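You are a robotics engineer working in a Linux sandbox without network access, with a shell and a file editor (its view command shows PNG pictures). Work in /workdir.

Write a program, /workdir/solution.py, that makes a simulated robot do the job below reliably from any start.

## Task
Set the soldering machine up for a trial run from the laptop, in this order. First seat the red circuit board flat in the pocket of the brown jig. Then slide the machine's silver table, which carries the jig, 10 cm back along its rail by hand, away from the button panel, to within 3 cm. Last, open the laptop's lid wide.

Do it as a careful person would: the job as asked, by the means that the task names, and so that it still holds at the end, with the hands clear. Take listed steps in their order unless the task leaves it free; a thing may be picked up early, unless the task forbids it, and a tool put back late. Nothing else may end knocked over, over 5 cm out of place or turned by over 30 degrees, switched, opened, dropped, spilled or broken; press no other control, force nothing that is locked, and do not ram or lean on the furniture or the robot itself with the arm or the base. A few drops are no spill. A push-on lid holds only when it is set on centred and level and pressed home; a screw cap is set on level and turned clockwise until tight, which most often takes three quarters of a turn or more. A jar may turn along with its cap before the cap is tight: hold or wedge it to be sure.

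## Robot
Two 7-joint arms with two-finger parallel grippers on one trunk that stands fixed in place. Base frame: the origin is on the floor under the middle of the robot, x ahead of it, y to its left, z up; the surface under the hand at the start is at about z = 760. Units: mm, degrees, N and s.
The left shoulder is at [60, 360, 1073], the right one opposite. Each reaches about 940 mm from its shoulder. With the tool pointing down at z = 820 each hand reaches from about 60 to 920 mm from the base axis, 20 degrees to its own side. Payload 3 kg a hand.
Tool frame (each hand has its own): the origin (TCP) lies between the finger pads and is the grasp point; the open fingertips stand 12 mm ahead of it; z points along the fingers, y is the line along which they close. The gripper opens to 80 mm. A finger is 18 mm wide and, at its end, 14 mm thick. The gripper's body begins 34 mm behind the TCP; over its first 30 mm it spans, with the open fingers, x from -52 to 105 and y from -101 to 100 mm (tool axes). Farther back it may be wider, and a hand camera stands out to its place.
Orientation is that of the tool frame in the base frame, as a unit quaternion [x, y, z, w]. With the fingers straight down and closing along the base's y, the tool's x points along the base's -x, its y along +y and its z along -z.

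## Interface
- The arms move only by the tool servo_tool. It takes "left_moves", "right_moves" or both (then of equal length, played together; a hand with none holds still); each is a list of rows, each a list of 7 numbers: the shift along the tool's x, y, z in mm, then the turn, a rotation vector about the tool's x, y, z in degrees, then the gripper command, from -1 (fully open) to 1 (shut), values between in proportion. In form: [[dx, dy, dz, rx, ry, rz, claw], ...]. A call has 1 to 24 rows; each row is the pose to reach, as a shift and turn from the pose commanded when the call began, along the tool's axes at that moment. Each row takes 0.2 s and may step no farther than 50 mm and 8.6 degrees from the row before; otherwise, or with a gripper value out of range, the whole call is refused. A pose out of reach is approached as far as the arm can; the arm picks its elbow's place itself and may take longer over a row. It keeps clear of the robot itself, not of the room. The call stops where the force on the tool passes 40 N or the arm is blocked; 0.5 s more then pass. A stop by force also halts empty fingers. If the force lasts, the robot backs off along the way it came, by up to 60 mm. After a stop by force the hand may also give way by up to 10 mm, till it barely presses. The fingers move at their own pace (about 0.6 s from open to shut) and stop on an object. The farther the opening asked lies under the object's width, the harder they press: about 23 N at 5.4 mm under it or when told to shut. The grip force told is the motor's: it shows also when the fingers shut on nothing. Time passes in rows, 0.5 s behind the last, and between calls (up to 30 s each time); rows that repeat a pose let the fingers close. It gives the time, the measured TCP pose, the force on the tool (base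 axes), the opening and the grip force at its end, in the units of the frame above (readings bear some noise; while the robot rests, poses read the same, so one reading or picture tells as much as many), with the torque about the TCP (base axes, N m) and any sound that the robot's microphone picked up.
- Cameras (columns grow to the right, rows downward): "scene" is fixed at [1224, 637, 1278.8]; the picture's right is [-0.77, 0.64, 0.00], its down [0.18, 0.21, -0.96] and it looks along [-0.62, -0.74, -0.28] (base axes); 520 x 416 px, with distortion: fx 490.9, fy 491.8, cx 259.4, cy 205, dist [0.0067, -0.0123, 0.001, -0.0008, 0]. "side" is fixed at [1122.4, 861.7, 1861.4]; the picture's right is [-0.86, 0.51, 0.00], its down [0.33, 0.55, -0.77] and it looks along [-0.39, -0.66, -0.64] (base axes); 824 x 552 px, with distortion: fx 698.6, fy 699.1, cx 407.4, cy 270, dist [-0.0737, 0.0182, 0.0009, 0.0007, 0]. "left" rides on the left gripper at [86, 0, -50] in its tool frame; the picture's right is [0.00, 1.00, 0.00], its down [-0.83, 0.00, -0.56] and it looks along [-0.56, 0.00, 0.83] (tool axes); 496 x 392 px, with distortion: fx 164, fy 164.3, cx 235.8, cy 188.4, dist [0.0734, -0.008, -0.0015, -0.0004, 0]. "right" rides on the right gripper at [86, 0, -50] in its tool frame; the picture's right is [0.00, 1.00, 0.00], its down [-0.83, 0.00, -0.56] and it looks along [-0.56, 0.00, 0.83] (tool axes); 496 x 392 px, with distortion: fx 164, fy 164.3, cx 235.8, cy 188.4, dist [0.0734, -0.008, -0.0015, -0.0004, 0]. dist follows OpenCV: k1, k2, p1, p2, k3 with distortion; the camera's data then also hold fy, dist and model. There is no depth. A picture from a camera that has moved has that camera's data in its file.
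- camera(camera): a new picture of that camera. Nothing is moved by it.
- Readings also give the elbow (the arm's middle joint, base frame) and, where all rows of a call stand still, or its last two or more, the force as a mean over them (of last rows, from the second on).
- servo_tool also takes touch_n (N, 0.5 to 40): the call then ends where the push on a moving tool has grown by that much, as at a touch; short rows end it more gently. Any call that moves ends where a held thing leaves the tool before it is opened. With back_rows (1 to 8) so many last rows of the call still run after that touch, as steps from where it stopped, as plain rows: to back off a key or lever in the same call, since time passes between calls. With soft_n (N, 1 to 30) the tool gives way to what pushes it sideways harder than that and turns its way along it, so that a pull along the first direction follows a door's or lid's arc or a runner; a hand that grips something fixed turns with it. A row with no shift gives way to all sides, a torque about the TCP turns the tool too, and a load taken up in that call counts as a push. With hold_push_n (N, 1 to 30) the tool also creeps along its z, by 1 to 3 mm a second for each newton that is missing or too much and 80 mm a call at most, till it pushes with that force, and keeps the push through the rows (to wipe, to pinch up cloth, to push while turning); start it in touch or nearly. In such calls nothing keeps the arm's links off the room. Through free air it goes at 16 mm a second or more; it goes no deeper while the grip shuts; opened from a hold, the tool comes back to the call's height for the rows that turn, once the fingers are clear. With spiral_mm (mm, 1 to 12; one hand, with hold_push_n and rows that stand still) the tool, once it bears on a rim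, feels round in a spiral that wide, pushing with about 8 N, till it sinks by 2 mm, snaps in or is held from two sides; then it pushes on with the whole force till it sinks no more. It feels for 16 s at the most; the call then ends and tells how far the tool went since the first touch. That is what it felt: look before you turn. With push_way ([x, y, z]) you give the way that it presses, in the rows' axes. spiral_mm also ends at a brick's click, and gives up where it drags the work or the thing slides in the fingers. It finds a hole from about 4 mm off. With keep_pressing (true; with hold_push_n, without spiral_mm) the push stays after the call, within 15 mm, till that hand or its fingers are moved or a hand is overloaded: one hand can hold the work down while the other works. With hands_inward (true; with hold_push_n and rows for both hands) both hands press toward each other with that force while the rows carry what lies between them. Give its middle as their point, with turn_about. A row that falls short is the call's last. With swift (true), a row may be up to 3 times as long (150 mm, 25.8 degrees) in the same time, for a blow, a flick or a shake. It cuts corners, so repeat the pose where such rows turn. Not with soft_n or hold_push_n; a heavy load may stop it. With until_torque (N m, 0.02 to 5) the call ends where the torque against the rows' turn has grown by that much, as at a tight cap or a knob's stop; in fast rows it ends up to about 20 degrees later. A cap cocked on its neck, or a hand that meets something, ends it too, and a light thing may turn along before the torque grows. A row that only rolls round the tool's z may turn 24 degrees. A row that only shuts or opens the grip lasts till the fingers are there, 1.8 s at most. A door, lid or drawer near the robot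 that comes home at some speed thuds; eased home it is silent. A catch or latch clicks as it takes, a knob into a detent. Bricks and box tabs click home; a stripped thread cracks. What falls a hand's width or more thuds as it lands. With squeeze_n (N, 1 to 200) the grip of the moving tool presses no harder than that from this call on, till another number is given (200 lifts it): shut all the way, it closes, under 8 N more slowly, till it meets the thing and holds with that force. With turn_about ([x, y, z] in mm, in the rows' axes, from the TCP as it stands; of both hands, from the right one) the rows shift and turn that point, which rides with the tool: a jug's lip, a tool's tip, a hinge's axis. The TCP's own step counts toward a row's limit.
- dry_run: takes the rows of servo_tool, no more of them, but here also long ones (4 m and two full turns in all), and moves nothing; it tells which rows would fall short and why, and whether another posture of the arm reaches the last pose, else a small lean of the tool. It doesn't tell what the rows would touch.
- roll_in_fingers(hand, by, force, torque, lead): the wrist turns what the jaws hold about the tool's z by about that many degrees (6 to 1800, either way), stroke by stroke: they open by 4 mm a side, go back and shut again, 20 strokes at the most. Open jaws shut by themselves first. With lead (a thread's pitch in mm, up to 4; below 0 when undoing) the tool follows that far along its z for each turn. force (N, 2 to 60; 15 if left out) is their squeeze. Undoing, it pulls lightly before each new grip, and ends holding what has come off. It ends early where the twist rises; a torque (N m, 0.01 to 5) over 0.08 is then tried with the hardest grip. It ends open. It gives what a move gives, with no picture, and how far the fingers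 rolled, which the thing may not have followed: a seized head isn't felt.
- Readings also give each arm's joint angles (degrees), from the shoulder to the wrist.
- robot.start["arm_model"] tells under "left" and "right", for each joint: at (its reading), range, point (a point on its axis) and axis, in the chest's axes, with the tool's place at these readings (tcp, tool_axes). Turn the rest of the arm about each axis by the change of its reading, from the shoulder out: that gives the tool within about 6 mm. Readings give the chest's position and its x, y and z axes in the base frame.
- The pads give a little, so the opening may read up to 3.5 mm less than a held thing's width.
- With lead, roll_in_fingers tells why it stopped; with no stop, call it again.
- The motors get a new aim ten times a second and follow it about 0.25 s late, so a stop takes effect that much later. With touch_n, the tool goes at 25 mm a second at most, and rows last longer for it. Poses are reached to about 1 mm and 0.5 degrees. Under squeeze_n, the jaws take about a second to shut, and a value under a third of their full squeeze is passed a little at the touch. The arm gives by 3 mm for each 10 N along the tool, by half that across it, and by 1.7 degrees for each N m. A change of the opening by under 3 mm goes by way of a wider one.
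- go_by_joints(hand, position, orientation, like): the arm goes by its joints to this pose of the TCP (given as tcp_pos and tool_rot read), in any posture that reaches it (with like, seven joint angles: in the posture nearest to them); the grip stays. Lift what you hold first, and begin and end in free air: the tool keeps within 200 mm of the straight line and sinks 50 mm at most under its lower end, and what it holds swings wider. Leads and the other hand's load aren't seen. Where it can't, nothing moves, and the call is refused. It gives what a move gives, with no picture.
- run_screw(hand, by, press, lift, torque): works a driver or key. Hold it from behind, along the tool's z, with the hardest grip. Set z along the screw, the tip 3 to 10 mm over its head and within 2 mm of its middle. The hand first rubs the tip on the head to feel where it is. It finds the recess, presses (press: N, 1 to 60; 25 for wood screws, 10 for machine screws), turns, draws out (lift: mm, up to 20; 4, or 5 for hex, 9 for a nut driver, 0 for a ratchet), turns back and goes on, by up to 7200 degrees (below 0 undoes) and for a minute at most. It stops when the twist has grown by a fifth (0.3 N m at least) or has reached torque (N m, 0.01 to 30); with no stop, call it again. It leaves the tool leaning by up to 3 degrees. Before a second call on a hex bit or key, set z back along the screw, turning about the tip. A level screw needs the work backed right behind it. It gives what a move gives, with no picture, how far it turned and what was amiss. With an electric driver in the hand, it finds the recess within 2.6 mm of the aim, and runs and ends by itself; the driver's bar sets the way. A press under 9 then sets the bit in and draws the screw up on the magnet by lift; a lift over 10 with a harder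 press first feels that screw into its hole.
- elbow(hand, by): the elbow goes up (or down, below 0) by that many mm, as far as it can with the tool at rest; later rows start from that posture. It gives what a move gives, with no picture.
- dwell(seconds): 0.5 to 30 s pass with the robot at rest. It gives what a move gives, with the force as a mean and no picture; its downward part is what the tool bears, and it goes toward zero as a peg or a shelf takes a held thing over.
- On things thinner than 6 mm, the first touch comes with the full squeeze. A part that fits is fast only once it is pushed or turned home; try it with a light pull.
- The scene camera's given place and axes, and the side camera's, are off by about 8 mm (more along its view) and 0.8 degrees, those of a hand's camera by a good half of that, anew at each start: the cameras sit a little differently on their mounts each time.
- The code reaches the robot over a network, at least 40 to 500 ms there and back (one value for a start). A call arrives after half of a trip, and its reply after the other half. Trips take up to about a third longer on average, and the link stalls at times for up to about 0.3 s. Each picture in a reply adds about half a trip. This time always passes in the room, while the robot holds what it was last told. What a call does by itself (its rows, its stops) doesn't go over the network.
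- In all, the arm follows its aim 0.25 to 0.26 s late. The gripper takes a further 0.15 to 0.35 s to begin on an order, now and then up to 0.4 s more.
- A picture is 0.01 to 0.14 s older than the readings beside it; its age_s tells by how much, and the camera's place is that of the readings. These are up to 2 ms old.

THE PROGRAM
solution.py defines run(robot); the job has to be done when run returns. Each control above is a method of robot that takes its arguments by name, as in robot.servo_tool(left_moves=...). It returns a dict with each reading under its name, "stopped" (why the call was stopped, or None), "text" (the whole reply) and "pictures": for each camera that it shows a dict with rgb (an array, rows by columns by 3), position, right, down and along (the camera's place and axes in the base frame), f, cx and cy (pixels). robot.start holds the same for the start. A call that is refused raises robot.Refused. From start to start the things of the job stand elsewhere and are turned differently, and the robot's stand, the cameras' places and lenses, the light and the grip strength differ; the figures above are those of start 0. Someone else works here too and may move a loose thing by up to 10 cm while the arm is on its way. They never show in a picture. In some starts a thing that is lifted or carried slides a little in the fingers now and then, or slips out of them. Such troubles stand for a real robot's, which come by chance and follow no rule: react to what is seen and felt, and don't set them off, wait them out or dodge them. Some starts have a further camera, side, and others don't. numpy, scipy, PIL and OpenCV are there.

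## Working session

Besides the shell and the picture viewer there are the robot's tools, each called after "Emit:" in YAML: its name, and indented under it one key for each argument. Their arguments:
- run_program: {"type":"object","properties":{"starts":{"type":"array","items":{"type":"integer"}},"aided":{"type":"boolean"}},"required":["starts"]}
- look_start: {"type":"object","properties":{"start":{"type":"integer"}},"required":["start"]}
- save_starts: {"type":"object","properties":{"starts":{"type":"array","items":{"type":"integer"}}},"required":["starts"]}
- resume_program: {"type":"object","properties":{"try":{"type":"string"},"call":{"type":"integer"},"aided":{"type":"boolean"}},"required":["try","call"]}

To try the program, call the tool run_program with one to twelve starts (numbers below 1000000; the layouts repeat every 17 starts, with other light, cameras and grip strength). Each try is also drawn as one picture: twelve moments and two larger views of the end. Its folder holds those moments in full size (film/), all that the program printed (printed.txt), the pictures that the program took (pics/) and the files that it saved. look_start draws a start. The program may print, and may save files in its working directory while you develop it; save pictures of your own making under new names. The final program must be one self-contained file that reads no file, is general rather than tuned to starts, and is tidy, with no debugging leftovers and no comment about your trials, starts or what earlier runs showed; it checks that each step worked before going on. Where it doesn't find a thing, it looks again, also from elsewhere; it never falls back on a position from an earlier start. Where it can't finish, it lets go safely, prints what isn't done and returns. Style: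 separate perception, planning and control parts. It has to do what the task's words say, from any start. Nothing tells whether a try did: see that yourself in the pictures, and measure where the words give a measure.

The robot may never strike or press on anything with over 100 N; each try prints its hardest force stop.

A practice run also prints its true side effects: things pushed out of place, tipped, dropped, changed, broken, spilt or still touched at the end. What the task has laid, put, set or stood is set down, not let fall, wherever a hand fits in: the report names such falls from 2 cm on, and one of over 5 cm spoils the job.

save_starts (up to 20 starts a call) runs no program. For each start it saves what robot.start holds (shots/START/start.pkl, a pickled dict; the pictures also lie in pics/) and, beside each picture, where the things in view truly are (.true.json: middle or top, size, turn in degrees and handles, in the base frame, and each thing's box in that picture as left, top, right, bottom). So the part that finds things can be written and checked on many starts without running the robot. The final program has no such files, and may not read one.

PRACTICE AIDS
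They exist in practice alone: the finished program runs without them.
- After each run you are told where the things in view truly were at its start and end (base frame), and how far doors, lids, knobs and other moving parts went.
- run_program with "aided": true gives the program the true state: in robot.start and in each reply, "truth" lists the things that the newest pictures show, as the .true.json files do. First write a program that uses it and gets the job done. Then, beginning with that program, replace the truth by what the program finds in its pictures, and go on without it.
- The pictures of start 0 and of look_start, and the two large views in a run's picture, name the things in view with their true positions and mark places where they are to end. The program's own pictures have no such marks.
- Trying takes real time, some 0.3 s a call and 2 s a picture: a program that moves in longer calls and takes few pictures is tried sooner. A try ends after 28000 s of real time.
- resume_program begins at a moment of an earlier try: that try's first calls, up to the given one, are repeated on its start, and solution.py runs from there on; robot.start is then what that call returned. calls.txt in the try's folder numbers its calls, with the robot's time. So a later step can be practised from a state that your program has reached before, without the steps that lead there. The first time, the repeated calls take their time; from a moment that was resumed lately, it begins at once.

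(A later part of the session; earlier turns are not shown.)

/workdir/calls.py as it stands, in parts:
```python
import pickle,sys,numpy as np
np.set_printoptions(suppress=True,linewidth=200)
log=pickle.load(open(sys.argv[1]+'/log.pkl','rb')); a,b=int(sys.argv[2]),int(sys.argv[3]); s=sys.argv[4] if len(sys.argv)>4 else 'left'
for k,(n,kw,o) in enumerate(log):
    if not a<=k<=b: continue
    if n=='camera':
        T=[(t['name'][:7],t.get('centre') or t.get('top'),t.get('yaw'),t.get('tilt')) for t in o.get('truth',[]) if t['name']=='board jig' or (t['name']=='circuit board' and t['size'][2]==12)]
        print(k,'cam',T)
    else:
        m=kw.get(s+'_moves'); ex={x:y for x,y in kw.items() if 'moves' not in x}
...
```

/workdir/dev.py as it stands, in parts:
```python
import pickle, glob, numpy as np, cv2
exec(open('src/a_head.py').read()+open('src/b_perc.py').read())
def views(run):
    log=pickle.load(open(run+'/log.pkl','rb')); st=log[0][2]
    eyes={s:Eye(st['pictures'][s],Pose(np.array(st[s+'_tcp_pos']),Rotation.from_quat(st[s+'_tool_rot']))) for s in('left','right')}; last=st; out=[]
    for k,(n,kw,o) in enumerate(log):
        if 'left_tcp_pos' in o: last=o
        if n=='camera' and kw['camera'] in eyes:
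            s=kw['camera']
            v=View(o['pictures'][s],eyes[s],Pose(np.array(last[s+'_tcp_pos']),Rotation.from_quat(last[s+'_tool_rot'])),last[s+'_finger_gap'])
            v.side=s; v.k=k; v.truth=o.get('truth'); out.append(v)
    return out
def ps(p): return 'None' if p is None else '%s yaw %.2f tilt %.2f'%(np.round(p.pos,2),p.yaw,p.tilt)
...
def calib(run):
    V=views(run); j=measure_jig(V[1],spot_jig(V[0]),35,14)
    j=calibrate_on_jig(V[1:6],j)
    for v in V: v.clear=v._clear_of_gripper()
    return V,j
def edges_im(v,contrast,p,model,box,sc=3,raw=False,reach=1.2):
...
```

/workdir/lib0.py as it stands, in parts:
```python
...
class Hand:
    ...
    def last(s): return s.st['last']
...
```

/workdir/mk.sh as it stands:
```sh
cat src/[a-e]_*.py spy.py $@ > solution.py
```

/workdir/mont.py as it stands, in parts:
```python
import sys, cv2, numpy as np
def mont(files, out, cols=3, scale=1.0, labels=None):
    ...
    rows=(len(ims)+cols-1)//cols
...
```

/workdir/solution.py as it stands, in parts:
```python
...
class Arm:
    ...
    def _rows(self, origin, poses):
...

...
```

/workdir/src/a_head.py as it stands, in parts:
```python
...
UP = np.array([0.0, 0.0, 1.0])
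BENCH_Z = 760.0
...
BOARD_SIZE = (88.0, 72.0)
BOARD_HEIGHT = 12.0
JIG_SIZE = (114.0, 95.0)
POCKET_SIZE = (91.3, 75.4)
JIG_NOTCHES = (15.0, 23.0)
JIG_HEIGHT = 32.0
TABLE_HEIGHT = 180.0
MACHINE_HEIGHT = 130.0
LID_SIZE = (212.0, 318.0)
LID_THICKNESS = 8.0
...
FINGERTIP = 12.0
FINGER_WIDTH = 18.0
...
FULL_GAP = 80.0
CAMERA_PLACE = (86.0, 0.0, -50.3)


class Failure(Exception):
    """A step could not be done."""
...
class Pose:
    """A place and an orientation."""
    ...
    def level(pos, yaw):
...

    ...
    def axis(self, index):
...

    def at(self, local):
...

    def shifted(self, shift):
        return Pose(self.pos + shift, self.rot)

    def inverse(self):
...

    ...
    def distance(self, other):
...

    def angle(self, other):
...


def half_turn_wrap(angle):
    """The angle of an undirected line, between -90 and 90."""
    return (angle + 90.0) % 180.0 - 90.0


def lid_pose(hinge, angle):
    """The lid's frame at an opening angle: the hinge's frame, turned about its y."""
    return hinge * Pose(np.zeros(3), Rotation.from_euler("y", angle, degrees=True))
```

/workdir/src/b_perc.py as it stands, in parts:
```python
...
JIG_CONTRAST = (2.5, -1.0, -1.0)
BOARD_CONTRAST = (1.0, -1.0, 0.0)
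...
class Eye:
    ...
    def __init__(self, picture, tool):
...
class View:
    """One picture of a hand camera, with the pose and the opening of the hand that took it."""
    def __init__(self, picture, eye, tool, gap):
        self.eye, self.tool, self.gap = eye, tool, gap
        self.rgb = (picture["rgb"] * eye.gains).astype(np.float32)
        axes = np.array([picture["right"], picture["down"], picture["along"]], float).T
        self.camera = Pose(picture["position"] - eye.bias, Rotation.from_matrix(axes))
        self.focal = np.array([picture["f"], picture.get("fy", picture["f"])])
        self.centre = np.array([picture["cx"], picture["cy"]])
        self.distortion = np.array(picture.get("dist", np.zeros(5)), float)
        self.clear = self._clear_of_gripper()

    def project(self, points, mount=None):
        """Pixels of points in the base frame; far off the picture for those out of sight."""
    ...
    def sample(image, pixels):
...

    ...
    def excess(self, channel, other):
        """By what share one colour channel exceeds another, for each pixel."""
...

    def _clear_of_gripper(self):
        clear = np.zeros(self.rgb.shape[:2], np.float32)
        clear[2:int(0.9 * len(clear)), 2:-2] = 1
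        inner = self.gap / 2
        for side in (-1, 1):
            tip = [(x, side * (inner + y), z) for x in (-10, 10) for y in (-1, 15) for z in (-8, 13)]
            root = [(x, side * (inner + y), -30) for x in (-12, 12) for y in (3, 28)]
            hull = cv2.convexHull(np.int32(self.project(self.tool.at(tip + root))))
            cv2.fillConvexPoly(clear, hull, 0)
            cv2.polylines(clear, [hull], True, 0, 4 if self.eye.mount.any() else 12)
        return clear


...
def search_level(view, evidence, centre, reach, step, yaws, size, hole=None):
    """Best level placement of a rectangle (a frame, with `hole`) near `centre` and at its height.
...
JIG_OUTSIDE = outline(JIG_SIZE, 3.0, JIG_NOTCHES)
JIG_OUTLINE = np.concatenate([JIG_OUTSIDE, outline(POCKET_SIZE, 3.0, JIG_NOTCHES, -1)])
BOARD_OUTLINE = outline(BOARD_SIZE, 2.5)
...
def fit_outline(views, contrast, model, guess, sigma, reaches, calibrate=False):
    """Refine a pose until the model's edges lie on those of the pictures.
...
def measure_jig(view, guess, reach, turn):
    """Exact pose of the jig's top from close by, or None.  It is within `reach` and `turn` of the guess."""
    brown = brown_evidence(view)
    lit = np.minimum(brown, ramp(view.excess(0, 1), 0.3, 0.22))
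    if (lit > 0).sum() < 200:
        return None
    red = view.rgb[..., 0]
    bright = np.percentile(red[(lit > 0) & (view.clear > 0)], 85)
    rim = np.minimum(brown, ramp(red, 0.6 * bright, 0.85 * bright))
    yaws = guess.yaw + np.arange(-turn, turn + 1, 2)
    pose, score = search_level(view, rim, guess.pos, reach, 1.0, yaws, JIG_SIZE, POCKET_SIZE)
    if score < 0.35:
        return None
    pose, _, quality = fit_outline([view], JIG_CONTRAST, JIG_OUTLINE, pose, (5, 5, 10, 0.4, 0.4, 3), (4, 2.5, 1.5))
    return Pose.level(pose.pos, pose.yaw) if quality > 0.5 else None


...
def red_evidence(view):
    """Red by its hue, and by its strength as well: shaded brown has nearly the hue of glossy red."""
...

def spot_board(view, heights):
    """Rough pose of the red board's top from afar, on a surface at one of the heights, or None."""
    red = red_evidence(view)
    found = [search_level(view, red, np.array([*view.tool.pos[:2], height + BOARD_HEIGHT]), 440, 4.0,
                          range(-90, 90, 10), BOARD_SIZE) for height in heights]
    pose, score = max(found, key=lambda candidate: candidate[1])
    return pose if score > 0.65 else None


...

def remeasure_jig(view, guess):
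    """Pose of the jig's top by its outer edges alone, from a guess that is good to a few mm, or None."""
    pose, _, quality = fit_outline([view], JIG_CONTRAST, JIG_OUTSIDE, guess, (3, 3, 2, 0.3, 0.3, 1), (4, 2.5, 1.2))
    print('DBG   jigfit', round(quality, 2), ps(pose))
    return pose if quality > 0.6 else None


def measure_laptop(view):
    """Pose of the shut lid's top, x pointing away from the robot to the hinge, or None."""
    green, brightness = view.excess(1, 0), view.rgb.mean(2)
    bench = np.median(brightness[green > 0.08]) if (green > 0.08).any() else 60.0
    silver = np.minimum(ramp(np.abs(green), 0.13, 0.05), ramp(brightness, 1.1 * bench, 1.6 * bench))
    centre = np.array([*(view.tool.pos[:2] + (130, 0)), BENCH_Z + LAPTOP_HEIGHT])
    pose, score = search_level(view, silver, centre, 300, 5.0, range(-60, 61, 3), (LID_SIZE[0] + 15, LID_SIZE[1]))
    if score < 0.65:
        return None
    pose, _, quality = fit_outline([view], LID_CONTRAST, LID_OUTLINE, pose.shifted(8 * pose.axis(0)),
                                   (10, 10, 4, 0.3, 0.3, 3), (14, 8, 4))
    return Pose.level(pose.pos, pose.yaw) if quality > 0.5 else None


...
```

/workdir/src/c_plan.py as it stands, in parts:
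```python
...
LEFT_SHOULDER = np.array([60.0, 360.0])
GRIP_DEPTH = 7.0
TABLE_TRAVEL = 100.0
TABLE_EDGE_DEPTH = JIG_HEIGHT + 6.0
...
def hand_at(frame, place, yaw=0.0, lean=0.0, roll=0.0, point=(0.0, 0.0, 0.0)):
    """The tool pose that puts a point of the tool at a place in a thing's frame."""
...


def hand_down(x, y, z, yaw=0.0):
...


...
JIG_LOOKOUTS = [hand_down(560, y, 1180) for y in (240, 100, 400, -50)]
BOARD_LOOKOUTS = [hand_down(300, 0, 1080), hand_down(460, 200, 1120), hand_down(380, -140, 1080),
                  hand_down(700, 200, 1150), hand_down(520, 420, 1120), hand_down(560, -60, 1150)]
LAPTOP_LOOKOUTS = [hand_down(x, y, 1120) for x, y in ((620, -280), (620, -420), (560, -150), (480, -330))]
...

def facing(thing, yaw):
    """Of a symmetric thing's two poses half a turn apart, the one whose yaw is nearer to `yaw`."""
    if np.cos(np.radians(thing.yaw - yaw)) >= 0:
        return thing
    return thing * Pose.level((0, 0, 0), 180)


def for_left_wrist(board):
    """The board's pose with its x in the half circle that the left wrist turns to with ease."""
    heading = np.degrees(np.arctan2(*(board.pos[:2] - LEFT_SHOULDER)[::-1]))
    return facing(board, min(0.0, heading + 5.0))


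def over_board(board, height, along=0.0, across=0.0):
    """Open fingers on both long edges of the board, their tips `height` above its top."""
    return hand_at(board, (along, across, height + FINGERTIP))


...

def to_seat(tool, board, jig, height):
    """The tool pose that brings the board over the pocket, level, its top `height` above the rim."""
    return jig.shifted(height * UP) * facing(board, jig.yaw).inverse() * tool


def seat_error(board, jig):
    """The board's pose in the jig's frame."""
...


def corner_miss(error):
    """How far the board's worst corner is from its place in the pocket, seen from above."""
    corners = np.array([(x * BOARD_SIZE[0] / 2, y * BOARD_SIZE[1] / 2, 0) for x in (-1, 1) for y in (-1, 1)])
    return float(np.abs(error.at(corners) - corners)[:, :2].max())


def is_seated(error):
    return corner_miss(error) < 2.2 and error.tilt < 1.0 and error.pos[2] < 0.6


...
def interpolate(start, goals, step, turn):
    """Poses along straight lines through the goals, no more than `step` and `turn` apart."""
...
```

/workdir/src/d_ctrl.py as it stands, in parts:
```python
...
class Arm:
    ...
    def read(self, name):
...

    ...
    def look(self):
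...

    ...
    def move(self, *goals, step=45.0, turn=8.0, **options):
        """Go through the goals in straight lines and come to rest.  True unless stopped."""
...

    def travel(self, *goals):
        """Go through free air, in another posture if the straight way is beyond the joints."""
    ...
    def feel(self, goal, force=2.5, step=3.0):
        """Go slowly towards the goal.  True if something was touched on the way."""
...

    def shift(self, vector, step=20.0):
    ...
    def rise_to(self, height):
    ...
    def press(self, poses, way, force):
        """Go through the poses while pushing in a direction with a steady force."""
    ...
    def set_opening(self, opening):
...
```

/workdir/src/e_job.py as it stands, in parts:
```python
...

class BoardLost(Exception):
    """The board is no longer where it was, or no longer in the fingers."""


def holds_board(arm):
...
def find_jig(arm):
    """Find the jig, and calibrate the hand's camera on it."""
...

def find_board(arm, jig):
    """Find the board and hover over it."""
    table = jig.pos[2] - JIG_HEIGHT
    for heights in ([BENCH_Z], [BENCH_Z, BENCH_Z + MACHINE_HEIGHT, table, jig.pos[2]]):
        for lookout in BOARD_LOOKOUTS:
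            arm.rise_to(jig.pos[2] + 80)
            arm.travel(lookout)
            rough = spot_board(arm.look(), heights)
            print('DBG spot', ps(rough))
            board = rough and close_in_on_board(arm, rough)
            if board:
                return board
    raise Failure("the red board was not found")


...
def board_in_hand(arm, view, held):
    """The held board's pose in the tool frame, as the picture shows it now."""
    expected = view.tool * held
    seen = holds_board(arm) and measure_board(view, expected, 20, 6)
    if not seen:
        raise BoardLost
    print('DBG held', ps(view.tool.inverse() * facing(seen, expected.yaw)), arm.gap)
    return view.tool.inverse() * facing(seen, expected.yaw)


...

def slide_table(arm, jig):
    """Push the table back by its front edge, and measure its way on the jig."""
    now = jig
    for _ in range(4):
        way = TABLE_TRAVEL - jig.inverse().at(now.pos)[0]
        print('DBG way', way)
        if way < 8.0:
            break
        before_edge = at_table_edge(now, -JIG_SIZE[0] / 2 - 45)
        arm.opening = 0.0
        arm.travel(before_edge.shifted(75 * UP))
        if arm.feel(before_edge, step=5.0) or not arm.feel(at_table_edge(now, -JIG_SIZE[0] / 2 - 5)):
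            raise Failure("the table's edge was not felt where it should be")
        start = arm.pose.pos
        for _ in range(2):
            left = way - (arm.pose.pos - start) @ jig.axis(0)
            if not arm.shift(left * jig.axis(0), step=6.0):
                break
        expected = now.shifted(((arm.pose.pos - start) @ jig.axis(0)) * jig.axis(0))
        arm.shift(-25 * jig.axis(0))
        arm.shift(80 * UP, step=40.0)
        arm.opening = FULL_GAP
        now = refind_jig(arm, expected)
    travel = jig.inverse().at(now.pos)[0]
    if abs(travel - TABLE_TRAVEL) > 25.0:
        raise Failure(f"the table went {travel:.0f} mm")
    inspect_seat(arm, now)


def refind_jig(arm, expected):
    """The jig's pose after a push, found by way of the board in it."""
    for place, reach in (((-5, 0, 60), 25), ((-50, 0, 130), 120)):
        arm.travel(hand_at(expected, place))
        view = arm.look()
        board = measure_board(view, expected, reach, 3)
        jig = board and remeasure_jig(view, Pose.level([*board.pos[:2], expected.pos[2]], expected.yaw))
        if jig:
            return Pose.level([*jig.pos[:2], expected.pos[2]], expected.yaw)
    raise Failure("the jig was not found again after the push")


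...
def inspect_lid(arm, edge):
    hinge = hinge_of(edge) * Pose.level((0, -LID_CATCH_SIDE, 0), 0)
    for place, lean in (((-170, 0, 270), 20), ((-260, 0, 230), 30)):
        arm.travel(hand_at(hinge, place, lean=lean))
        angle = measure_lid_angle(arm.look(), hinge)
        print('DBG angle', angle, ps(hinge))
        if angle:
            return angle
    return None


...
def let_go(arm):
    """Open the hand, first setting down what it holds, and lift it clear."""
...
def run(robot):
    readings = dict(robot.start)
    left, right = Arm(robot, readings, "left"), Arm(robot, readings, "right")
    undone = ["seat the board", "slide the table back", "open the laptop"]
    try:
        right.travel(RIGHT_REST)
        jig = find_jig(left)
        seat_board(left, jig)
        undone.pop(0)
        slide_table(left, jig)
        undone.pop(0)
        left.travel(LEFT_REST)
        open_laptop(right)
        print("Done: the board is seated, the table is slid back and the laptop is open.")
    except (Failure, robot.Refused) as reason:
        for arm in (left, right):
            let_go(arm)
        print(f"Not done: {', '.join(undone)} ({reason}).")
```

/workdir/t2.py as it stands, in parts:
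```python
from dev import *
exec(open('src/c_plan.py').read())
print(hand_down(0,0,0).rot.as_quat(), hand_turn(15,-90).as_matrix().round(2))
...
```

```bash
cd /workdir && python3 - <<'E'
from dev import *
from mont import mont
V=views('runs/010_start10'); 
ks=[35,39,41,49,51,53,57,113,115,125,127,129]
D={v.k:v for v in V}
print(sorted(D)[:50])
sel=[k for k in ks if k in D][:12]
mont([np.clip(D[k].rgb[...,::-1],0,255).astype(np.uint8)[20:340,60:420] for k in sel],'v/a.png',4,0.85,sel)
E
```

```text
[3, 5, 7, 9, 11, 13, 16, 18, 20, 24, 27, 35, 37, 39, 41, 43, 45, 47, 49, 51, 53, 57, 62, 65, 67, 70, 72, 74, 76, 78, 80, 82, 84, 86, 88, 93, 95, 97, 99, 101, 103, 105, 107, 109, 111, 113, 115, 119, 122, 125]
```

View /workdir/v/a.png

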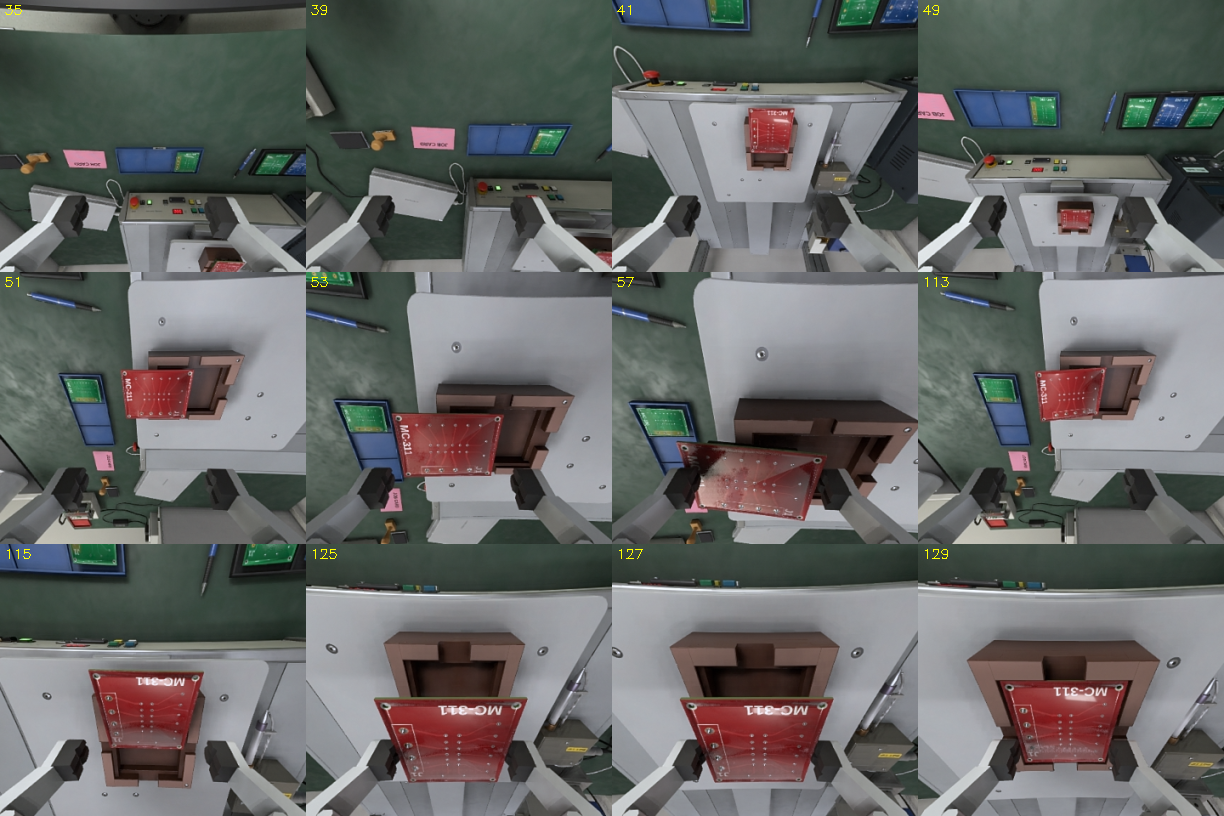

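```bash
cd /workdir && for d in 009_start1 009_start6 010_start14 010_start10 009_start5 009_start7 010_start2; do echo $d $(grep -E "held|lost" runs/$d/log.txt | sed 's/DBG held //; s/DBG //; s/yaw.*tilt//; s/ 7[01]\..$//' | tr -s ' ' | head -8| tr '\n' ';'); done; grep -B4 lost runs/009_start5/log.txt | cut -c1-120; python3 calls.py runs/009_start1 24 29;  python3 calls.py runs/009_start1 43 44; python3 calls.py runs/010_start10 126 129
```

```text
009_start1 [-0.31 0.58 4.83] 0.12;lost 23.3;lost 20.9;[-0.23 0.27 6.14] 0.32;[-0.28 0.22 6.2 ] 0.29;[-0.37 0.1 6.07] 0.31;[-0.33 -0.09 5.92] 0.31;[-0.33 0.14 5.78] 0.25;
009_start6 lost 0.1;[ 0.79 -0.19 5.63] 0.37;lost 0.0;[ 0.31 -0.35 5.38] 0.77;[ 0.09 -0.46 4.96] 0.75;[ 0.06 -0.51 5.59] 0.76;[-0.22 -0.56 5.22] 0.77;[ 0.06 -0.43 5.07] 0.86;
010_start14 [ 0.02 -0.83 5.39] 0.20;lost 16.3;[ 0.78 -0.62 5.26] 0.40;[ 0.21 -0.65 7.47] 4.14;[-0.18 -0.66 7.56] 4.22;[ 0.42 -0.74 8.02] 4.15;[ 0.52 -0.31 7.26] 4.10;[ 0.05 -0.57 7.82] 4.20;
010_start10 [-0.13 -0.32 5.49] 0.60;lost 20.7;lost 80.3;lost 80.3;[ 0.14 -0.71 6.22] 0.46;[ 0.18 -0.47 6.24] 0.52;[ 0.38 -0.52 5.94] 0.51;lost 60.7;
009_start5 lost 80.0;[0.26 0.34 4.51] 0.24;[-0.19 -0.04 4.17] 0.18;[0. 0.29 4.82] 0.14;[0.19 0.17 4.74] 0.17;[0. 0.07 4.5 ] 0.23;[-0.07 0.35 4.95] 0.15;[-0.17 0.22 4.89] 0.24;
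009_start7 [-0.91 0.39 5.57] 0.51;[-1.35 0.32 6.16] 0.45;[-1.21 0.33 5.89] 0.43;[-0.91 0.34 5.46] 0.41;[-1.11 0.41 5.63] 0.29;[-1.05 0.6 5.66] 0.38;[-0.85 0.49 5.89] 0.41;[-1.09 0.57 5.98] 0.43;
010_start2 [-0.06 0.58 5.71] 0.52;[-0.46 0.74 4.93] 0.64;[-0.95 1.1 5.94] 0.71;[-0.86 0.85 5.76] 0.73;[-0.32 0.74 5.74] 0.66;[-0.5 0.38 5.69] 0.59;[-0.11 0.66 5.77] 0.55;[-0.29 0.75 5.77] 0.56;
DBG   fit [0.98, 0.97] 0.5
DBG close 22.0 [ 291.29 -222.16  770.45] yaw -72.17 tilt 0.15
DBG   fit [1.0, 1.0] 0.45
DBG down False None [ 290.5 -221.8  774.9] yaw 107.98 tilt 0.23
DBG lost 80.0
24 cam [('circuit', [371.0, 11.0, 766.0], -168.0, 0), ('circuit', [484.0, 142.0, 769.0], -91.0, 0), ('circuit', [489.0, 418.0, 769.0], -90.0, 0)]
25 servo 1 1.0  [371.5, 11.9, 777.0] F [0.1, 0.5, 0.8] gap 70.9 26.1  
26 servo 5 1.0  [372.0, 11.4, 811.9] F [0.2, 0.5, -1.4] gap 70.9 25.8  
27 cam [('circuit', [372.0, 11.0, 801.0], -168.0, 0), ('circuit', [484.0, 142.0, 769.0], -91.0, 0), ('circuit', [489.0, 418.0, 769.0], -90.0, 0)]
28 servo 3 1.0  [372.1, 12.4, 859.1] F [-0.2, 0.0, -0.8] gap 70.9 25.6  
29 servo 13 1.0  [531.1, 169.6, 861.8] F [-0.9, -1.0, 0.2] gap 23.3 0.0 stopped in row 13 (left hand): the held thing left the tool; the commanded pose is now the 
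43 servo 1 1.0  [530.0, 175.7, 786.0] F [-0.2, 0.9, -0.6] gap 70.7 26.4  
44 servo 5 1.0  [529.8, 175.4, 815.2] F [-0.8, -0.8, 0.3] gap 20.9 0.1 stopped in row 5 (left hand): the held thing left the tool; the commanded pose is now the  
126 servo 6 1.0 {'touch_n': 4.0} [782.5, 221.4, 1006.1] F [0.0, 0.0, -0.4] gap 70.6 32.1  
127 cam [('circuit', [782.0, 221.0, 995.0], -90.0, 0), ('board j', [780.0, 220.0, 956.0], -90.0, 0), ('circuit', [535.0, 127.0, 769.0], -91.0, 0)]
128 servo 5 1.0 {'touch_n': 4.0} [780.2, 219.5, 993.4] F [0.2, 0.3, -0.2] gap 60.7 0.0  
129 cam [('circuit', [780.0, 220.0, 966.0], -90.0, 0), ('board j', [780.0, 220.0, 956.0], -90.0, 0), ('circuit', [535.0, 127.0, 769.0], -91.0, 0)]
```

```bash
cd /workdir && cp -r src src_v1 && python3 - <<'E'
p='src/a_head.py'; s=open(p).read()
s=s.replace('''def half_turn_wrap(angle):
    """The angle of an undirected line, between -90 and 90."""
    return (angle + 90.0) % 180.0 - 90.0


''','')
s=s.replace('''BOARD_HEIGHT = 12.0
''','''BOARD_HEIGHT = 12.0
BOARD_CORNERS = np.array([(1, 1, 0), (-1, 1, 0), (-1, -1, 0), (1, -1, 0)]) * (*BOARD_SIZE, 0) / 2
''')
s=s.replace('''CAMERA_PLACE = (86.0, 0.0, -50.3)
''','''CAMERA_PLACE = (86.0, 0.0, -50.3)
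BODY_CORNERS = np.array(list(itertools.product((-52.0, 105.0), (-101.0, 101.0), (-34.0, -64.0))))
''')
s=s.replace('''    def shifted(self, shift):''','''    def levelled(self):
        return Pose.level(self.pos, self.yaw)

    def shifted(self, shift):''')
open(p,'w').write(s)

p='src/b_perc.py'; s=open(p).read()
s=s.replace('''    def _clear_of_gripper(self):
        clear = np.zeros(self.rgb.shape[:2], np.float32)
        clear[2:int(0.9 * len(clear)), 2:-2] = 1
        inner = self.gap / 2
        for side in (-1, 1):
            tip = [(x, side * (inner + y), z) for x in (-10, 10) for y in (-1, 15) for z in (-8, 13)]
            root = [(x, side * (inner + y), -30) for x in (-12, 12) for y in (3, 28)]
            hull = cv2.convexHull(np.int32(self.project(self.tool.at(tip + root))))
            cv2.fillConvexPoly(clear, hull, 0)
            cv2.polylines(clear, [hull], True, 0, 4 if self.eye.mount.any() else 12)
        return clear
''','''    def hide(self, corners):
        """Leave out of all later measurements what lies behind a solid with these corners."""
        hull = cv2.convexHull(np.int32(self.project(corners)))
        cv2.fillConvexPoly(self.clear, hull, 0)
        cv2.polylines(self.clear, [hull], True, 0, 4 if self.eye.mount.any() else 12)
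''')
s=s.replace('''        self.eye, self.tool, self.gap = eye, tool, gap
''','''        self.eye, self.tool = eye, tool
''')
s=s.replace('''        self.clear = self._clear_of_gripper()
''','''        self.clear = np.zeros(self.rgb.shape[:2], np.float32)
        self.clear[2:int(0.9 * len(self.clear)), 2:-2] = 1
        for side in (-1, 1):
            tip = [(x, side * (gap / 2 + y), z) for x in (-10, 10) for y in (-1, 15) for z in (-8, 13)]
            root = [(x, side * (gap / 2 + y), -30) for x in (-12, 12) for y in (3, 28)]
            self.hide(tool.at(tip + root))
''')
s=s.replace('Pose.level(pose.pos, pose.yaw)','pose.levelled()')
a=s.index('def spot_board'); b=s.index('def remeasure_jig')
s=s[:a]+'''def patch_poses(view, evidence):
    """The poses, however tilted, at which the board would cover one of the patches of evidence."""
    patches = cv2.morphologyEx(np.uint8(evidence * view.clear > 0), cv2.MORPH_CLOSE, np.ones((3, 3), np.uint8))
    lens = np.array([[view.focal[0], 0, view.centre[0]], [0, view.focal[1], view.centre[1]], [0, 0, 1]])
    for contour in cv2.findContours(patches, cv2.RETR_EXTERNAL, cv2.CHAIN_APPROX_SIMPLE)[0]:
        corners = cv2.convexHull(contour, clockwise=True)[:, 0]
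        if len(corners) < 4 or cv2.contourArea(corners) < 200:
            continue
        while len(corners) > 4:
            corners = max((np.delete(corners, k, 0) for k in range(len(corners))), key=cv2.contourArea)
        for first in (0, 1):
            _, turns, places, _ = cv2.solvePnPGeneric(BOARD_CORNERS, np.roll(corners, first, 0).astype(float), lens,
                                                      view.distortion, flags=cv2.SOLVEPNP_IPPE)
            for turn, place in zip(turns, places):
                if np.isfinite(turn).all() and np.isfinite(place).all():
                    yield view.camera * Pose(place.ravel(), Rotation.from_rotvec(turn.ravel()))


def fit_board(view, start):
    """The board's pose near a starting pose, and how well it explains the picture, up to 1."""
    pose, _, quality = fit_outline([view], BOARD_CONTRAST, BOARD_OUTLINE, start, (8, 8, 8, 5, 5, 5), (9, 5, 2.5, 1.2))
    face = np.concatenate([share * BOARD_OUTLINE[:, 0] for share in (0.3, 0.6, 0.9)])
    redness = np.percentile(view.sample(view.excess(0, 1), view.project(pose.at(face))), 75)
    return pose, quality if redness > 0.33 else 0.0


def search_board(view, centres, reach, allowed):
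    """Pose of the board's upper face at an allowed place, or None.  It lies within `reach` of a centre."""
    red = red_evidence(view)
    starts = [search_level(view, red, centre, reach, 2.0 if reach < 150 else 4.0, range(first, first + 90, 6),
                           BOARD_SIZE)[0] for centre in centres for first in (-45, 45)]
    fits = [fit_board(view, start) for start in starts + list(patch_poses(view, red))]
    fits = [(pose, quality - pose.tilt / 400) for pose, quality in fits if quality > 0.7 and allowed(pose)]
    print('DBG   search', [(ps(p), round(q, 2)) for p, q in sorted(fits, key=lambda fit: -fit[1])[:1]])
    return max(fits, key=lambda fit: fit[1])[0] if fits else None


def measure_board(view, guess, reach):
    """Exact pose of the board's upper face from close by, or None.  It is within `reach` of the guess."""
    pose, quality = fit_board(view, guess)
    print('DBG   fit', round(quality, 2))
    if quality < 0.82:
        pose = search_board(view, [guess.pos], reach, lambda found: found.distance(guess) < reach)
    return pose and facing(pose, guess.yaw)


'''+s[b:]
a=s.index('def remeasure_jig'); b=s.index('def measure_laptop')
s=s[:a]+'''def remeasure_jig(view, guess, model):
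    """Pose of the jig's top by some of its edges, from a guess that is good to a few mm, or None."""
    pose, _, quality = fit_outline([view], JIG_CONTRAST, model, guess, (3, 3, 0.5, 0.2, 0.2, 2), (6, 3, 1.2))
    print('DBG   jigfit', round(quality, 2), ps(pose))
    return pose if quality > 0.5 else None


'''+s[b:]
open(p,'w').write(s)

p='src/c_plan.py'; s=open(p).read()
a=s.index('def facing'); b=s.index('def for_left_wrist')
fac=s[a:b]; s=s[:a]+s[b:]
h=open('src/a_head.py').read().replace('def lid_pose',fac+'def lid_pose'); open('src/a_head.py','w').write(h)
a=s.index('def over_board'); b=s.index('def to_seat')
s=s[:a]+'''def over_board(board, height, along=0.0, across=0.0, lean=0.0):
    """Open fingers at both long edges of the board, their tips `height` short of its upper face."""
    return hand_at(board, (along, across, 0), lean=lean, point=(0, 0, FINGERTIP + height))


def body_is_clear(tool, machine):
    """Whether the gripper's body keeps off the things on the bench and off the machine's panel.

    `machine` is the pose of the jig on the table at its front stop.
    """
    corners = tool.at(BODY_CORNERS)
    low, high = machine.inverse().at(corners).min(0), machine.inverse().at(corners).max(0)
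    at_stop_button = low[1] < STOP_BUTTON_SIDE and high[0] > PANEL_FRONT - STOP_BUTTON_LENGTH
    at_panel = (high[0] > PANEL_FRONT or at_stop_button) and low[2] < 5 - JIG_HEIGHT
    return corners[:, 2].min() > BENCH_Z + 22 and not at_panel


def can_rest_at(board, machine):
    """Whether something could bear the board there: the bench, a flat thing on it, or the machine."""
    lowest = board.at(BOARD_CORNERS)[:, 2].min()
    over_machine = machine.inverse().at(board.pos)[0] > PANEL_FRONT - 30
    return BENCH_Z - 20 < lowest < (machine.pos[2] + 35 if over_machine else BENCH_Z + 50)


def viewpoint(board, height, machine):
    """A pose with the fingers down from which the camera sees the board."""
    poses = [over_board(board.levelled(), height)]
    poses += [hand_at(Pose.level(board.pos, machine.yaw), (-back, 0, height + FINGERTIP)) for back in (0, 20, 40, 60)]
    return next((pose for pose in poses if body_is_clear(pose, machine)), poses[-1])


def grips(board, machine):
    """Ways to grip the board, as arguments of over_board, the best first."""
    uphill = 1 if board.axis(0)[2] > 0 else -1
    places = [(0, 0), (20 * uphill, 0), (0, 2.5), (0, -2.5), (-20 * uphill, 0), (32 * uphill, 0), (-32 * uphill, 0)]
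    upright = float(np.degrees(np.arcsin(board.axis(0)[2])))
    leans = (0.0, -upright / 2, -upright, 12 - upright, -12 - upright)
    for along, across in places:
        for lean in leans:
            if body_is_clear(over_board(board, -GRIP_DEPTH, along, across, lean), machine):
                yield along, across, lean
                break


def grip_depth(held):
    """How far the fingertips reach beyond the board's upper face, for its pose in the tool frame."""
    tips = [(side * FINGER_WIDTH / 2, 0, FINGERTIP) for side in (-0.6, 0.6)]
    return -held.inverse().at(tips)[:, 2].min()


def carry_route(tool, held, jig):
    """Up, on to the machine's front, and in over the jig."""
    over_jig = to_seat(tool, tool * held, jig, CARRY_HEIGHT)
    if jig.inverse().at(tool.pos)[0] > -300:
        return [tool.shifted(max(0.0, over_jig.pos[2] - tool.pos[2]) * UP), over_jig]
    return [tool.shifted(20 * UP), over_jig.shifted(-190 * jig.axis(0)), over_jig]


'''+s[b:]
s=s.replace('''    corners = np.array([(x * BOARD_SIZE[0] / 2, y * BOARD_SIZE[1] / 2, 0) for x in (-1, 1) for y in (-1, 1)])
    return float(np.abs(error.at(corners) - corners)[:, :2].max())
''','''    return float(np.abs(error.at(BOARD_CORNERS) - BOARD_CORNERS)[:, :2].max())
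''')
s=s.replace("corner_miss(error) < 2.2 and error.tilt < 1.0 and error.pos[2] < 0.6","corner_miss(error) < 2.8 and error.tilt < 1.2 and error.pos[2] < 1.8")
s=s.replace('''GRIP_DEPTH = 7.0
''','''PANEL_FRONT = -97.0
STOP_BUTTON_SIDE = -240.0
STOP_BUTTON_LENGTH = 20.0
GRIP_DEPTH = 7.0
CARRY_HEIGHT = 36.0
''')
s=s.replace('''hand_down(300, 0, 1080), hand_down(460, 200, 1120), hand_down(380, -140, 1080),
                  hand_down(700, 200, 1150), hand_down(520, 420, 1120), hand_down(560, -60, 1150)]''','''hand_down(x, y, 1090) for x, y in ((300, 0), (460, 200), (380, -140), (620, 220), (760, 220),
                                                     (520, 400), (560, -40))]''')
open(p,'w').write(s)

p='src/e_job.py'; s=open(p).read()
a=s.index('def find_board'); b=s.index('def slide_table')
s=s[:a]+'''def find_board(arm, machine, lookouts):
    """Find the board and hover over it."""
    heights = (BENCH_Z, BENCH_Z + MACHINE_HEIGHT, BENCH_Z + TABLE_HEIGHT, machine.pos[2])
    for lookout in lookouts:
        arm.rise_to(machine.pos[2] + 60)
        arm.travel(lookout)
        centres = [np.array([*lookout.pos[:2], height + BOARD_HEIGHT]) for height in heights]
        rough = search_board(arm.look(), centres, 440, lambda pose: can_rest_at(pose, machine))
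        print('DBG spot', ps(rough))
        board = rough and close_in_on_board(arm, rough, machine)
        if board:
            return board
    raise Failure("the red board was not found")


def close_in_on_board(arm, board, machine):
    """Come down over the board in stages, looking each time, until it lies still under the fingers."""
    far, near = 110.0, 22.0
    height = far
    for _ in range(8):
        board = for_left_wrist(board)
        goal = viewpoint(board, height + 44 * np.sin(np.radians(board.tilt)), machine)
        if np.linalg.norm((goal.pos - arm.pose.pos)[:2]) > 25 or goal.angle(arm.pose) > 20:
            arm.rise_to(goal.pos[2] + 30)
            arm.travel(Pose(np.array([*goal.pos[:2], arm.pose.pos[2]]), goal.rot))
        arm.travel(goal)
        seen = measure_board(arm.look(), board, 145)
        print('DBG close', height, ps(seen))
        if seen and height == near and seen.distance(board) < 6 and seen.angle(board) < 4:
            return seen
        if not seen and height == far:
            break
        board, height = (seen, near) if seen else (board, far)
    return None


def reach_round_board(arm, board, machine):
    """Bring the open fingers down on both sides of the board.  Gives the board's pose as seen then."""
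    for along, across, lean in grips(board, machine):
        above = over_board(board, 5.0, along, across, lean)
        if arm.pose.angle(above) > 3 or arm.pose.distance(above) > 25:
            arm.travel(over_board(board, 25.0, along, across, lean))
        if not (arm.feel(above, step=5.0) or arm.feel(above)):
            arm.feel(over_board(board, -GRIP_DEPTH, along, across, lean))
        seen = measure_board(arm.look(), board, 12)
        print('DBG down', along, across, lean, ps(seen), seen and grip_depth(arm.pose.inverse() * seen))
        if seen is None or seen.distance(board) > 4:
            break
        if grip_depth(arm.pose.inverse() * seen) > 3.5:
            return seen
        arm.move(above)
    raise BoardLost


def pick_board(arm, board, machine):
    """Grip the board by its long edges and lift it.  Gives its pose in the tool frame."""
    board = reach_round_board(arm, board, machine)
    arm.set_opening(0.0)
    held = arm.pose.inverse() * board
    carry(arm, arm.pose.shifted(30 * UP), step=15.0)
    return board_in_hand(arm.look(), held)


def carry(arm, *goals, step=40.0):
    arrived = holds_board(arm) and arm.move(*goals, step=step)
    if not holds_board(arm):
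        raise BoardLost
    if not arrived:
        raise Failure(f"the board could not be carried: {arm.readings['stopped']}")


def board_in_hand(view, held):
    """The held board's pose in the tool frame, as the picture shows it now."""
    seen = measure_board(view, view.tool * held, 25)
    print('DBG held', ps(seen and view.tool.inverse() * seen))
    return view.tool.inverse() * seen if seen else held


def sight_board_and_jig(arm, held, jig):
    """One picture tells how the board sits in the fingers and where the jig is behind it."""
    if not holds_board(arm):
        raise BoardLost
    view = arm.look()
    held = board_in_hand(view, held)
    view.hide((view.tool * held).at([corner - depth * UP for corner in BOARD_CORNERS for depth in (0, 6)]))
    seen = remeasure_jig(view, jig, JIG_OUTLINE)
    return held, Pose.level([*seen.pos[:2], jig.pos[2]], seen.yaw) if seen else jig


def lower_board(arm, jig, held):
    """Line the board up with the pocket while lowering it until the fingertips are at the rim, and let go."""
    held, jig = sight_board_and_jig(arm, held, jig)
    for clearance, tolerance in ((10.0, 1.2), (1.3, 0.55)):
        for _ in range(6):
            arm.feel(to_seat(arm.pose, arm.pose * held, jig, grip_depth(held) + clearance), force=4.0, step=4.0)
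            held, jig = sight_board_and_jig(arm, held, jig)
            error = seat_error(arm.pose * held, jig)
            print('DBG lower', clearance, ps(error), round(corner_miss(error), 2), bool(arm.readings['stopped']))
            if corner_miss(error) < tolerance and error.pos[2] < grip_depth(held) + clearance + 1.0:
                break
    arm.set_opening(BOARD_SIZE[1] + 3.5)
    arm.shift(15 * UP, step=8.0)
    arm.set_opening(FULL_GAP)
    return jig


def inspect_seat(arm, jig):
    """Look at the jig from above.  Gives its pose, and the board's in its frame if it is at the pocket."""
    arm.rise_to(jig.pos[2] + 35)
    arm.travel(hand_at(jig, (10, 0, 50)))
    view = arm.look()
    board = measure_board(view, jig, 16)
    jig = remeasure_jig(view, jig, JIG_OUTSIDE) or jig
    print('DBG seat', ps(board and seat_error(board, jig)))
    return jig.levelled(), board and seat_error(board, jig)


def coax_board(arm, jig, error):
    """Press on a board that hangs on the rim with both fingertips and draw it into the pocket."""
    board = jig * error
    arm.set_opening(25.0)
    arm.travel(over_board(board, 10.0))
    arm.feel(over_board(board, -4.0))
    over = to_seat(arm.pose, board, jig, error.pos[2])
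    circle = [over.shifted(1.5 * np.array([np.cos(a), np.sin(a), 0])) for a in np.arange(9) * np.pi / 4]
    arm.press([arm.pose] * 4 + interpolate(arm.pose, [over], 1.0, 1.0)[:10] + circle + [over], -UP, 6.0)
    arm.shift(12 * UP)
    arm.set_opening(FULL_GAP)


def settle_board(arm, jig):
    """See to it that a board at the pocket lies flat in it.  Gives the jig's pose if it does, else None."""
    for _ in range(4):
        jig, error = inspect_seat(arm, jig)
        if error and is_seated(error):
            return jig
        if not error or corner_miss(error) > 10:
            break
        coax_board(arm, jig, error)
    return None


def seat_board(arm, machine):
    """Put the board into the pocket, fetching it anew whenever it is lost.  Gives the jig's pose."""
    jig, lookouts = machine, BOARD_LOOKOUTS
    for _ in range(ATTEMPTS):
        board = find_board(arm, machine, lookouts)
        seated = corner_miss(seat_error(board, jig)) < 10 and settle_board(arm, jig)
        try:
            if not seated:
                held = pick_board(arm, board, machine)
                carry(arm, *carry_route(arm.pose, held, jig))
                jig = lower_board(arm, jig, held)
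                seated = settle_board(arm, jig)
        except BoardLost:
            print('DBG lost', arm.gap, arm.pose.pos)
            let_go(arm)
        if seated:
            return seated
        lookouts = [hand_down(*arm.pose.pos[:2], 1060), *BOARD_LOOKOUTS]
    raise Failure("the board would not go into the pocket")


'''+s[b:]
s=s.replace('class BoardLost','ATTEMPTS = 8\n\n\nclass BoardLost')
s=s.replace('board = measure_board(view, expected, reach, 3)','board = measure_board(view, expected, reach)')
s=s.replace("remeasure_jig(view, Pose.level([*board.pos[:2], expected.pos[2]], expected.yaw))","remeasure_jig(view, Pose.level([*board.pos[:2], expected.pos[2]], expected.yaw), JIG_OUTSIDE)")
s=s.replace('''        jig = find_jig(left)
        seat_board(left, jig)
''','''        jig = seat_board(left, find_jig(left))
''')
s=s.replace("for place, lean in (((-170, 0, 270), 20), ((-260, 0, 230), 30)):\n        arm.travel(hand_at(hinge, place, lean=lean))","for place, yaw, lean in (((-170, -190, 160), 35, 30), ((-170, 0, 270), 0, 20)):\n        arm.travel(hand_at(hinge, place, yaw, lean))")
open(p,'w').write(s)

s=open('dev.py').read()
s=s.replace("    for v in V: v.clear=v._clear_of_gripper()\n","    for v in V: v.__init__(*v.args)\n").replace("v=View(o['pictures'][s],eyes[s],Pose(np.array(last[s+'_tcp_pos']),Rotation.from_quat(last[s+'_tool_rot'])),last[s+'_finger_gap'])","args=(o['pictures'][s],eyes[s],Pose(np.array(last[s+'_tcp_pos']),Rotation.from_quat(last[s+'_tool_rot'])),last[s+'_finger_gap']); v=View(*args); v.args=args")
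s=s.replace("open('src/b_perc.py').read())","open('src/b_perc.py').read().replace(\"print('DBG\",\"VERB and print('DBG\")+open('src/c_plan.py').read()); VERB=False; np.set_printoptions(suppress=True)")
s+='''
def true_board(v):
    for t in v.truth or []:
        if t['name']=='circuit board' and t['size'][2]==12: return t
'''
open('dev.py','w').write(s)
E
cat > d5.py <<'E'
from dev import *
import time
for run in ('runs/010_start10','runs/009_start6'):
  V,j=calib(run)
  for v in V:
    if v.k not in (16,35,41,49,51,53,57,113,115,125,129,50,52): continue
    t0=time.time()
    cs=[np.array([*v.tool.pos[:2],h+12]) for h in (760,890,940,971)]
    p=search_board(v,cs,440,lambda p:can_rest_at(p,j)); t=true_board(v)
    pp=[(round(fit_board(v,q)[1],2),round(q.axis(2)[2],2)) for q in patch_poses(v,red_evidence(v))]
    print(v.k,ps(p),t and (t['centre'],t['yaw'],t['tilt']),round(time.time()-t0,1),max(pp) if pp else None)
E
python3 d5.py | sed 's/np.float64//g'
```

```text
16 [387.08  96.44 773.01] yaw 100.93 tilt 1.92 ([388.0, 97.0, 766.0], -169.0, 0) 3.3 (0.79, (0.84))
35 None ([734.0, 219.0, 978.0], -90.0, 0) 2.4 (0.0, (0.95))
41 [733.62 218.47 984.67] yaw 0.02 tilt 0.38 ([734.0, 219.0, 978.0], -90.0, 0) 3.7 (0.83, (0.99))
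49 [871.86 215.51 900.11] yaw 91.82 tilt 3.26 ([734.0, 219.0, 978.0], -90.0, 0) 5.2 (0.61, (1.0))
51 [734.29 219.42 984.32] yaw 0.21 tilt 0.93 ([734.0, 219.0, 978.0], -90.0, 0) 4.1 (0.84, (0.99))
53 [734.13 219.52 984.02] yaw 0.03 tilt 0.16 ([734.0, 219.0, 978.0], -90.0, 0) 4.0 (0.98, (1.0))
57 [746.51 206.44 978.86] yaw 90.47 tilt 7.57 ([734.0, 219.0, 979.0], -90.0, 7) 4.8 (0.57, (0.96))
113 [738.01 219.32 983.17] yaw -0.62 tilt 12.59 ([737.0, 219.0, 978.0], -91.0, 14) 5.1 (0.89, (0.98))
115 [738.35 218.53 983.05] yaw 179.20 tilt 13.29 ([737.0, 219.0, 978.0], -91.0, 14) 4.0 (0.97, (0.97))
125 [ 781.49  218.33 1010.54] yaw 91.23 tilt 12.23 ([779.0, 219.0, 1011.0], -90.0, 1) 4.5 (0.97, (0.99))
129 [779.88 219.42 971.29] yaw 179.95 tilt 0.28 ([780.0, 220.0, 966.0], -90.0, 0) 3.3 (0.97, (1.0))
16 [443.78 -64.84 774.06] yaw -12.03 tilt 1.24 ([446.0, -65.0, 766.0], -102.0, 0) 3.0 (0.76, (0.85))
50 [473.11 110.81 775.35] yaw 3.60 tilt 5.76 ([466.0, 110.0, 774.0], -90.0, 17) 2.5 (0.63, (0.24))
52 [463.9  108.84 779.44] yaw -179.81 tilt 16.00 ([466.0, 110.0, 774.0], -90.0, 17) 3.2 (0.93, (0.98))
```

```bash
cd /workdir && python3 - <<'E'
p='src/b_perc.py'; s=open(p).read()
s=s.replace('def search_board(view, centres, reach, allowed):','def search_board(view, centres, reach, allowed, guesses=()):')
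s=s.replace('for start in starts + list(patch_poses(view, red))]','for start in (*guesses, *starts, *patch_poses(view, red))]')
s=s.replace('''def measure_board(view, guess, reach):
    """Exact pose of the board's upper face from close by, or None.  It is within `reach` of the guess."""
''','''def measure_board(view, guess, reach, turn=30.0):
    """Exact pose of the board's upper face, or None.  It is within `reach` and `turn` of the guess."""
    def near(found):
        return found.distance(guess) < reach and facing(found, guess.yaw).angle(guess) < turn

''')
s=s.replace("pose = search_board(view, [guess.pos], reach, lambda found: found.distance(guess) < reach)","pose = search_board(view, [guess.pos], reach, near, [guess])")
s=s.replace("    if quality < 0.82:\n","    if quality < 0.82 or not near(pose):\n")
open(p,'w').write(s)
p='src/a_head.py'; s=open(p).read()
s=s.replace("MACHINE_HEIGHT = 130.0\n","")
open(p,'w').write(s)
p='src/c_plan.py'; s=open(p).read()
a=s.index('def can_rest_at'); b=s.index('def grips')
s=s[:a]+'''def can_rest_at(board, machine):
    """Whether something could bear the board there: the bench or a tray, the table or the jig."""
    lowest = board.at(BOARD_CORNERS)[:, 2].min()
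    behind_panel = machine.inverse().at(board.pos)[0] - PANEL_FRONT
    on_bench = behind_panel < 20 and -20 < lowest - BENCH_Z < 50
    return on_bench or (behind_panel > -20 and -45 < lowest - machine.pos[2] < 35)


def viewpoint(board, height, machine):
    """A pose with the fingers down, `height` above the board's highest corner, from which to see it."""
    top = np.array([*board.pos[:2], board.at(BOARD_CORNERS)[:, 2].max()])
    if top[2] > machine.pos[2] - 45:
        top[2] = max(top[2], machine.pos[2] - 10)
    poses = [over_board(Pose.level(top, board.yaw), height)]
    poses += [over_board(Pose.level(top, machine.yaw), height, -back) for back in range(0, 120, 20)]
    return next((pose for pose in poses if body_is_clear(pose, machine)), poses[-1])


'''+s[b:]
open(p,'w').write(s)
p='src/e_job.py'; s=open(p).read()
s=s.replace("heights = (BENCH_Z, BENCH_Z + MACHINE_HEIGHT, BENCH_Z + TABLE_HEIGHT, machine.pos[2])","heights = (BENCH_Z, machine.pos[2] - JIG_HEIGHT, machine.pos[2])")
s=s.replace("viewpoint(board, height + 44 * np.sin(np.radians(board.tilt)), machine)","viewpoint(board, height, machine)")
s=s.replace('''        seen = measure_board(arm.look(), board, 145)
''','''        seen = measure_board(arm.look(), board, 145, 180)
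        seen = seen if seen and can_rest_at(seen, machine) else None
''')
s=s.replace('''        if arm.pose.angle(above) > 3 or arm.pose.distance(above) > 25:
            arm.travel(over_board(board, 25.0, along, across, lean))
''','''        if arm.pose.angle(above) > 3 or arm.pose.distance(above) > 25:
            arm.feel(over_board(board, 25.0, along, across, lean), step=5.0)
''')
open(p,'w').write(s)
E
cat > stress.py <<'E'

# ---- dev only: let the board go at chosen points of the route, many times in one try
import random as _rnd
_carry=carry; _drops=[]; ATTEMPTS=30; _N=6
def _tb_(arm):
    o=arm.robot.camera(camera='scene'); T=o.get('truth',[])+arm.robot.camera(camera=arm.side).get('truth',[])
    for t in T:
        if t['name']=='circuit board' and t['size'][2]==12: return (t['centre'],t['yaw'],t['tilt'])
def carry(arm,*goals,step=40.0):
    if len(goals)>1 and len(_drops)<_N and holds_board(arm) and arm.side=='left':
        R=_rnd.Random(int(arm.eye.gains[0]*1e7)+len(_drops))
        poses=interpolate(arm.pose,goals,step,8.0)+[goals[-1]]
        if len(poses)>6:
            poses=poses[:24]; k=R.randrange(_LO(len(poses)),len(poses)-1); _drops.append(k)
            rows=arm._rows(arm.pose,poses[:k+3])
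            for r in rows['left_moves'][k:]: r[6]=-1.0
            arm.readings.update(arm.robot.servo_tool(**rows)); arm.opening=FULL_GAP
            arm.readings.update(arm.robot.dwell(seconds=1.0))
            print('DBG DROP',poses[k].pos.round(),_tb_(arm))
            raise BoardLost
    _carry(arm,*goals,step=step)
def _LO(n): return n//3
def slide_table(arm,jig): raise Failure('stress end')
E
sh mk.sh stress.py; python3 -m pyflakes solution.py 2>/dev/null | head
```

```text
(no output)
```

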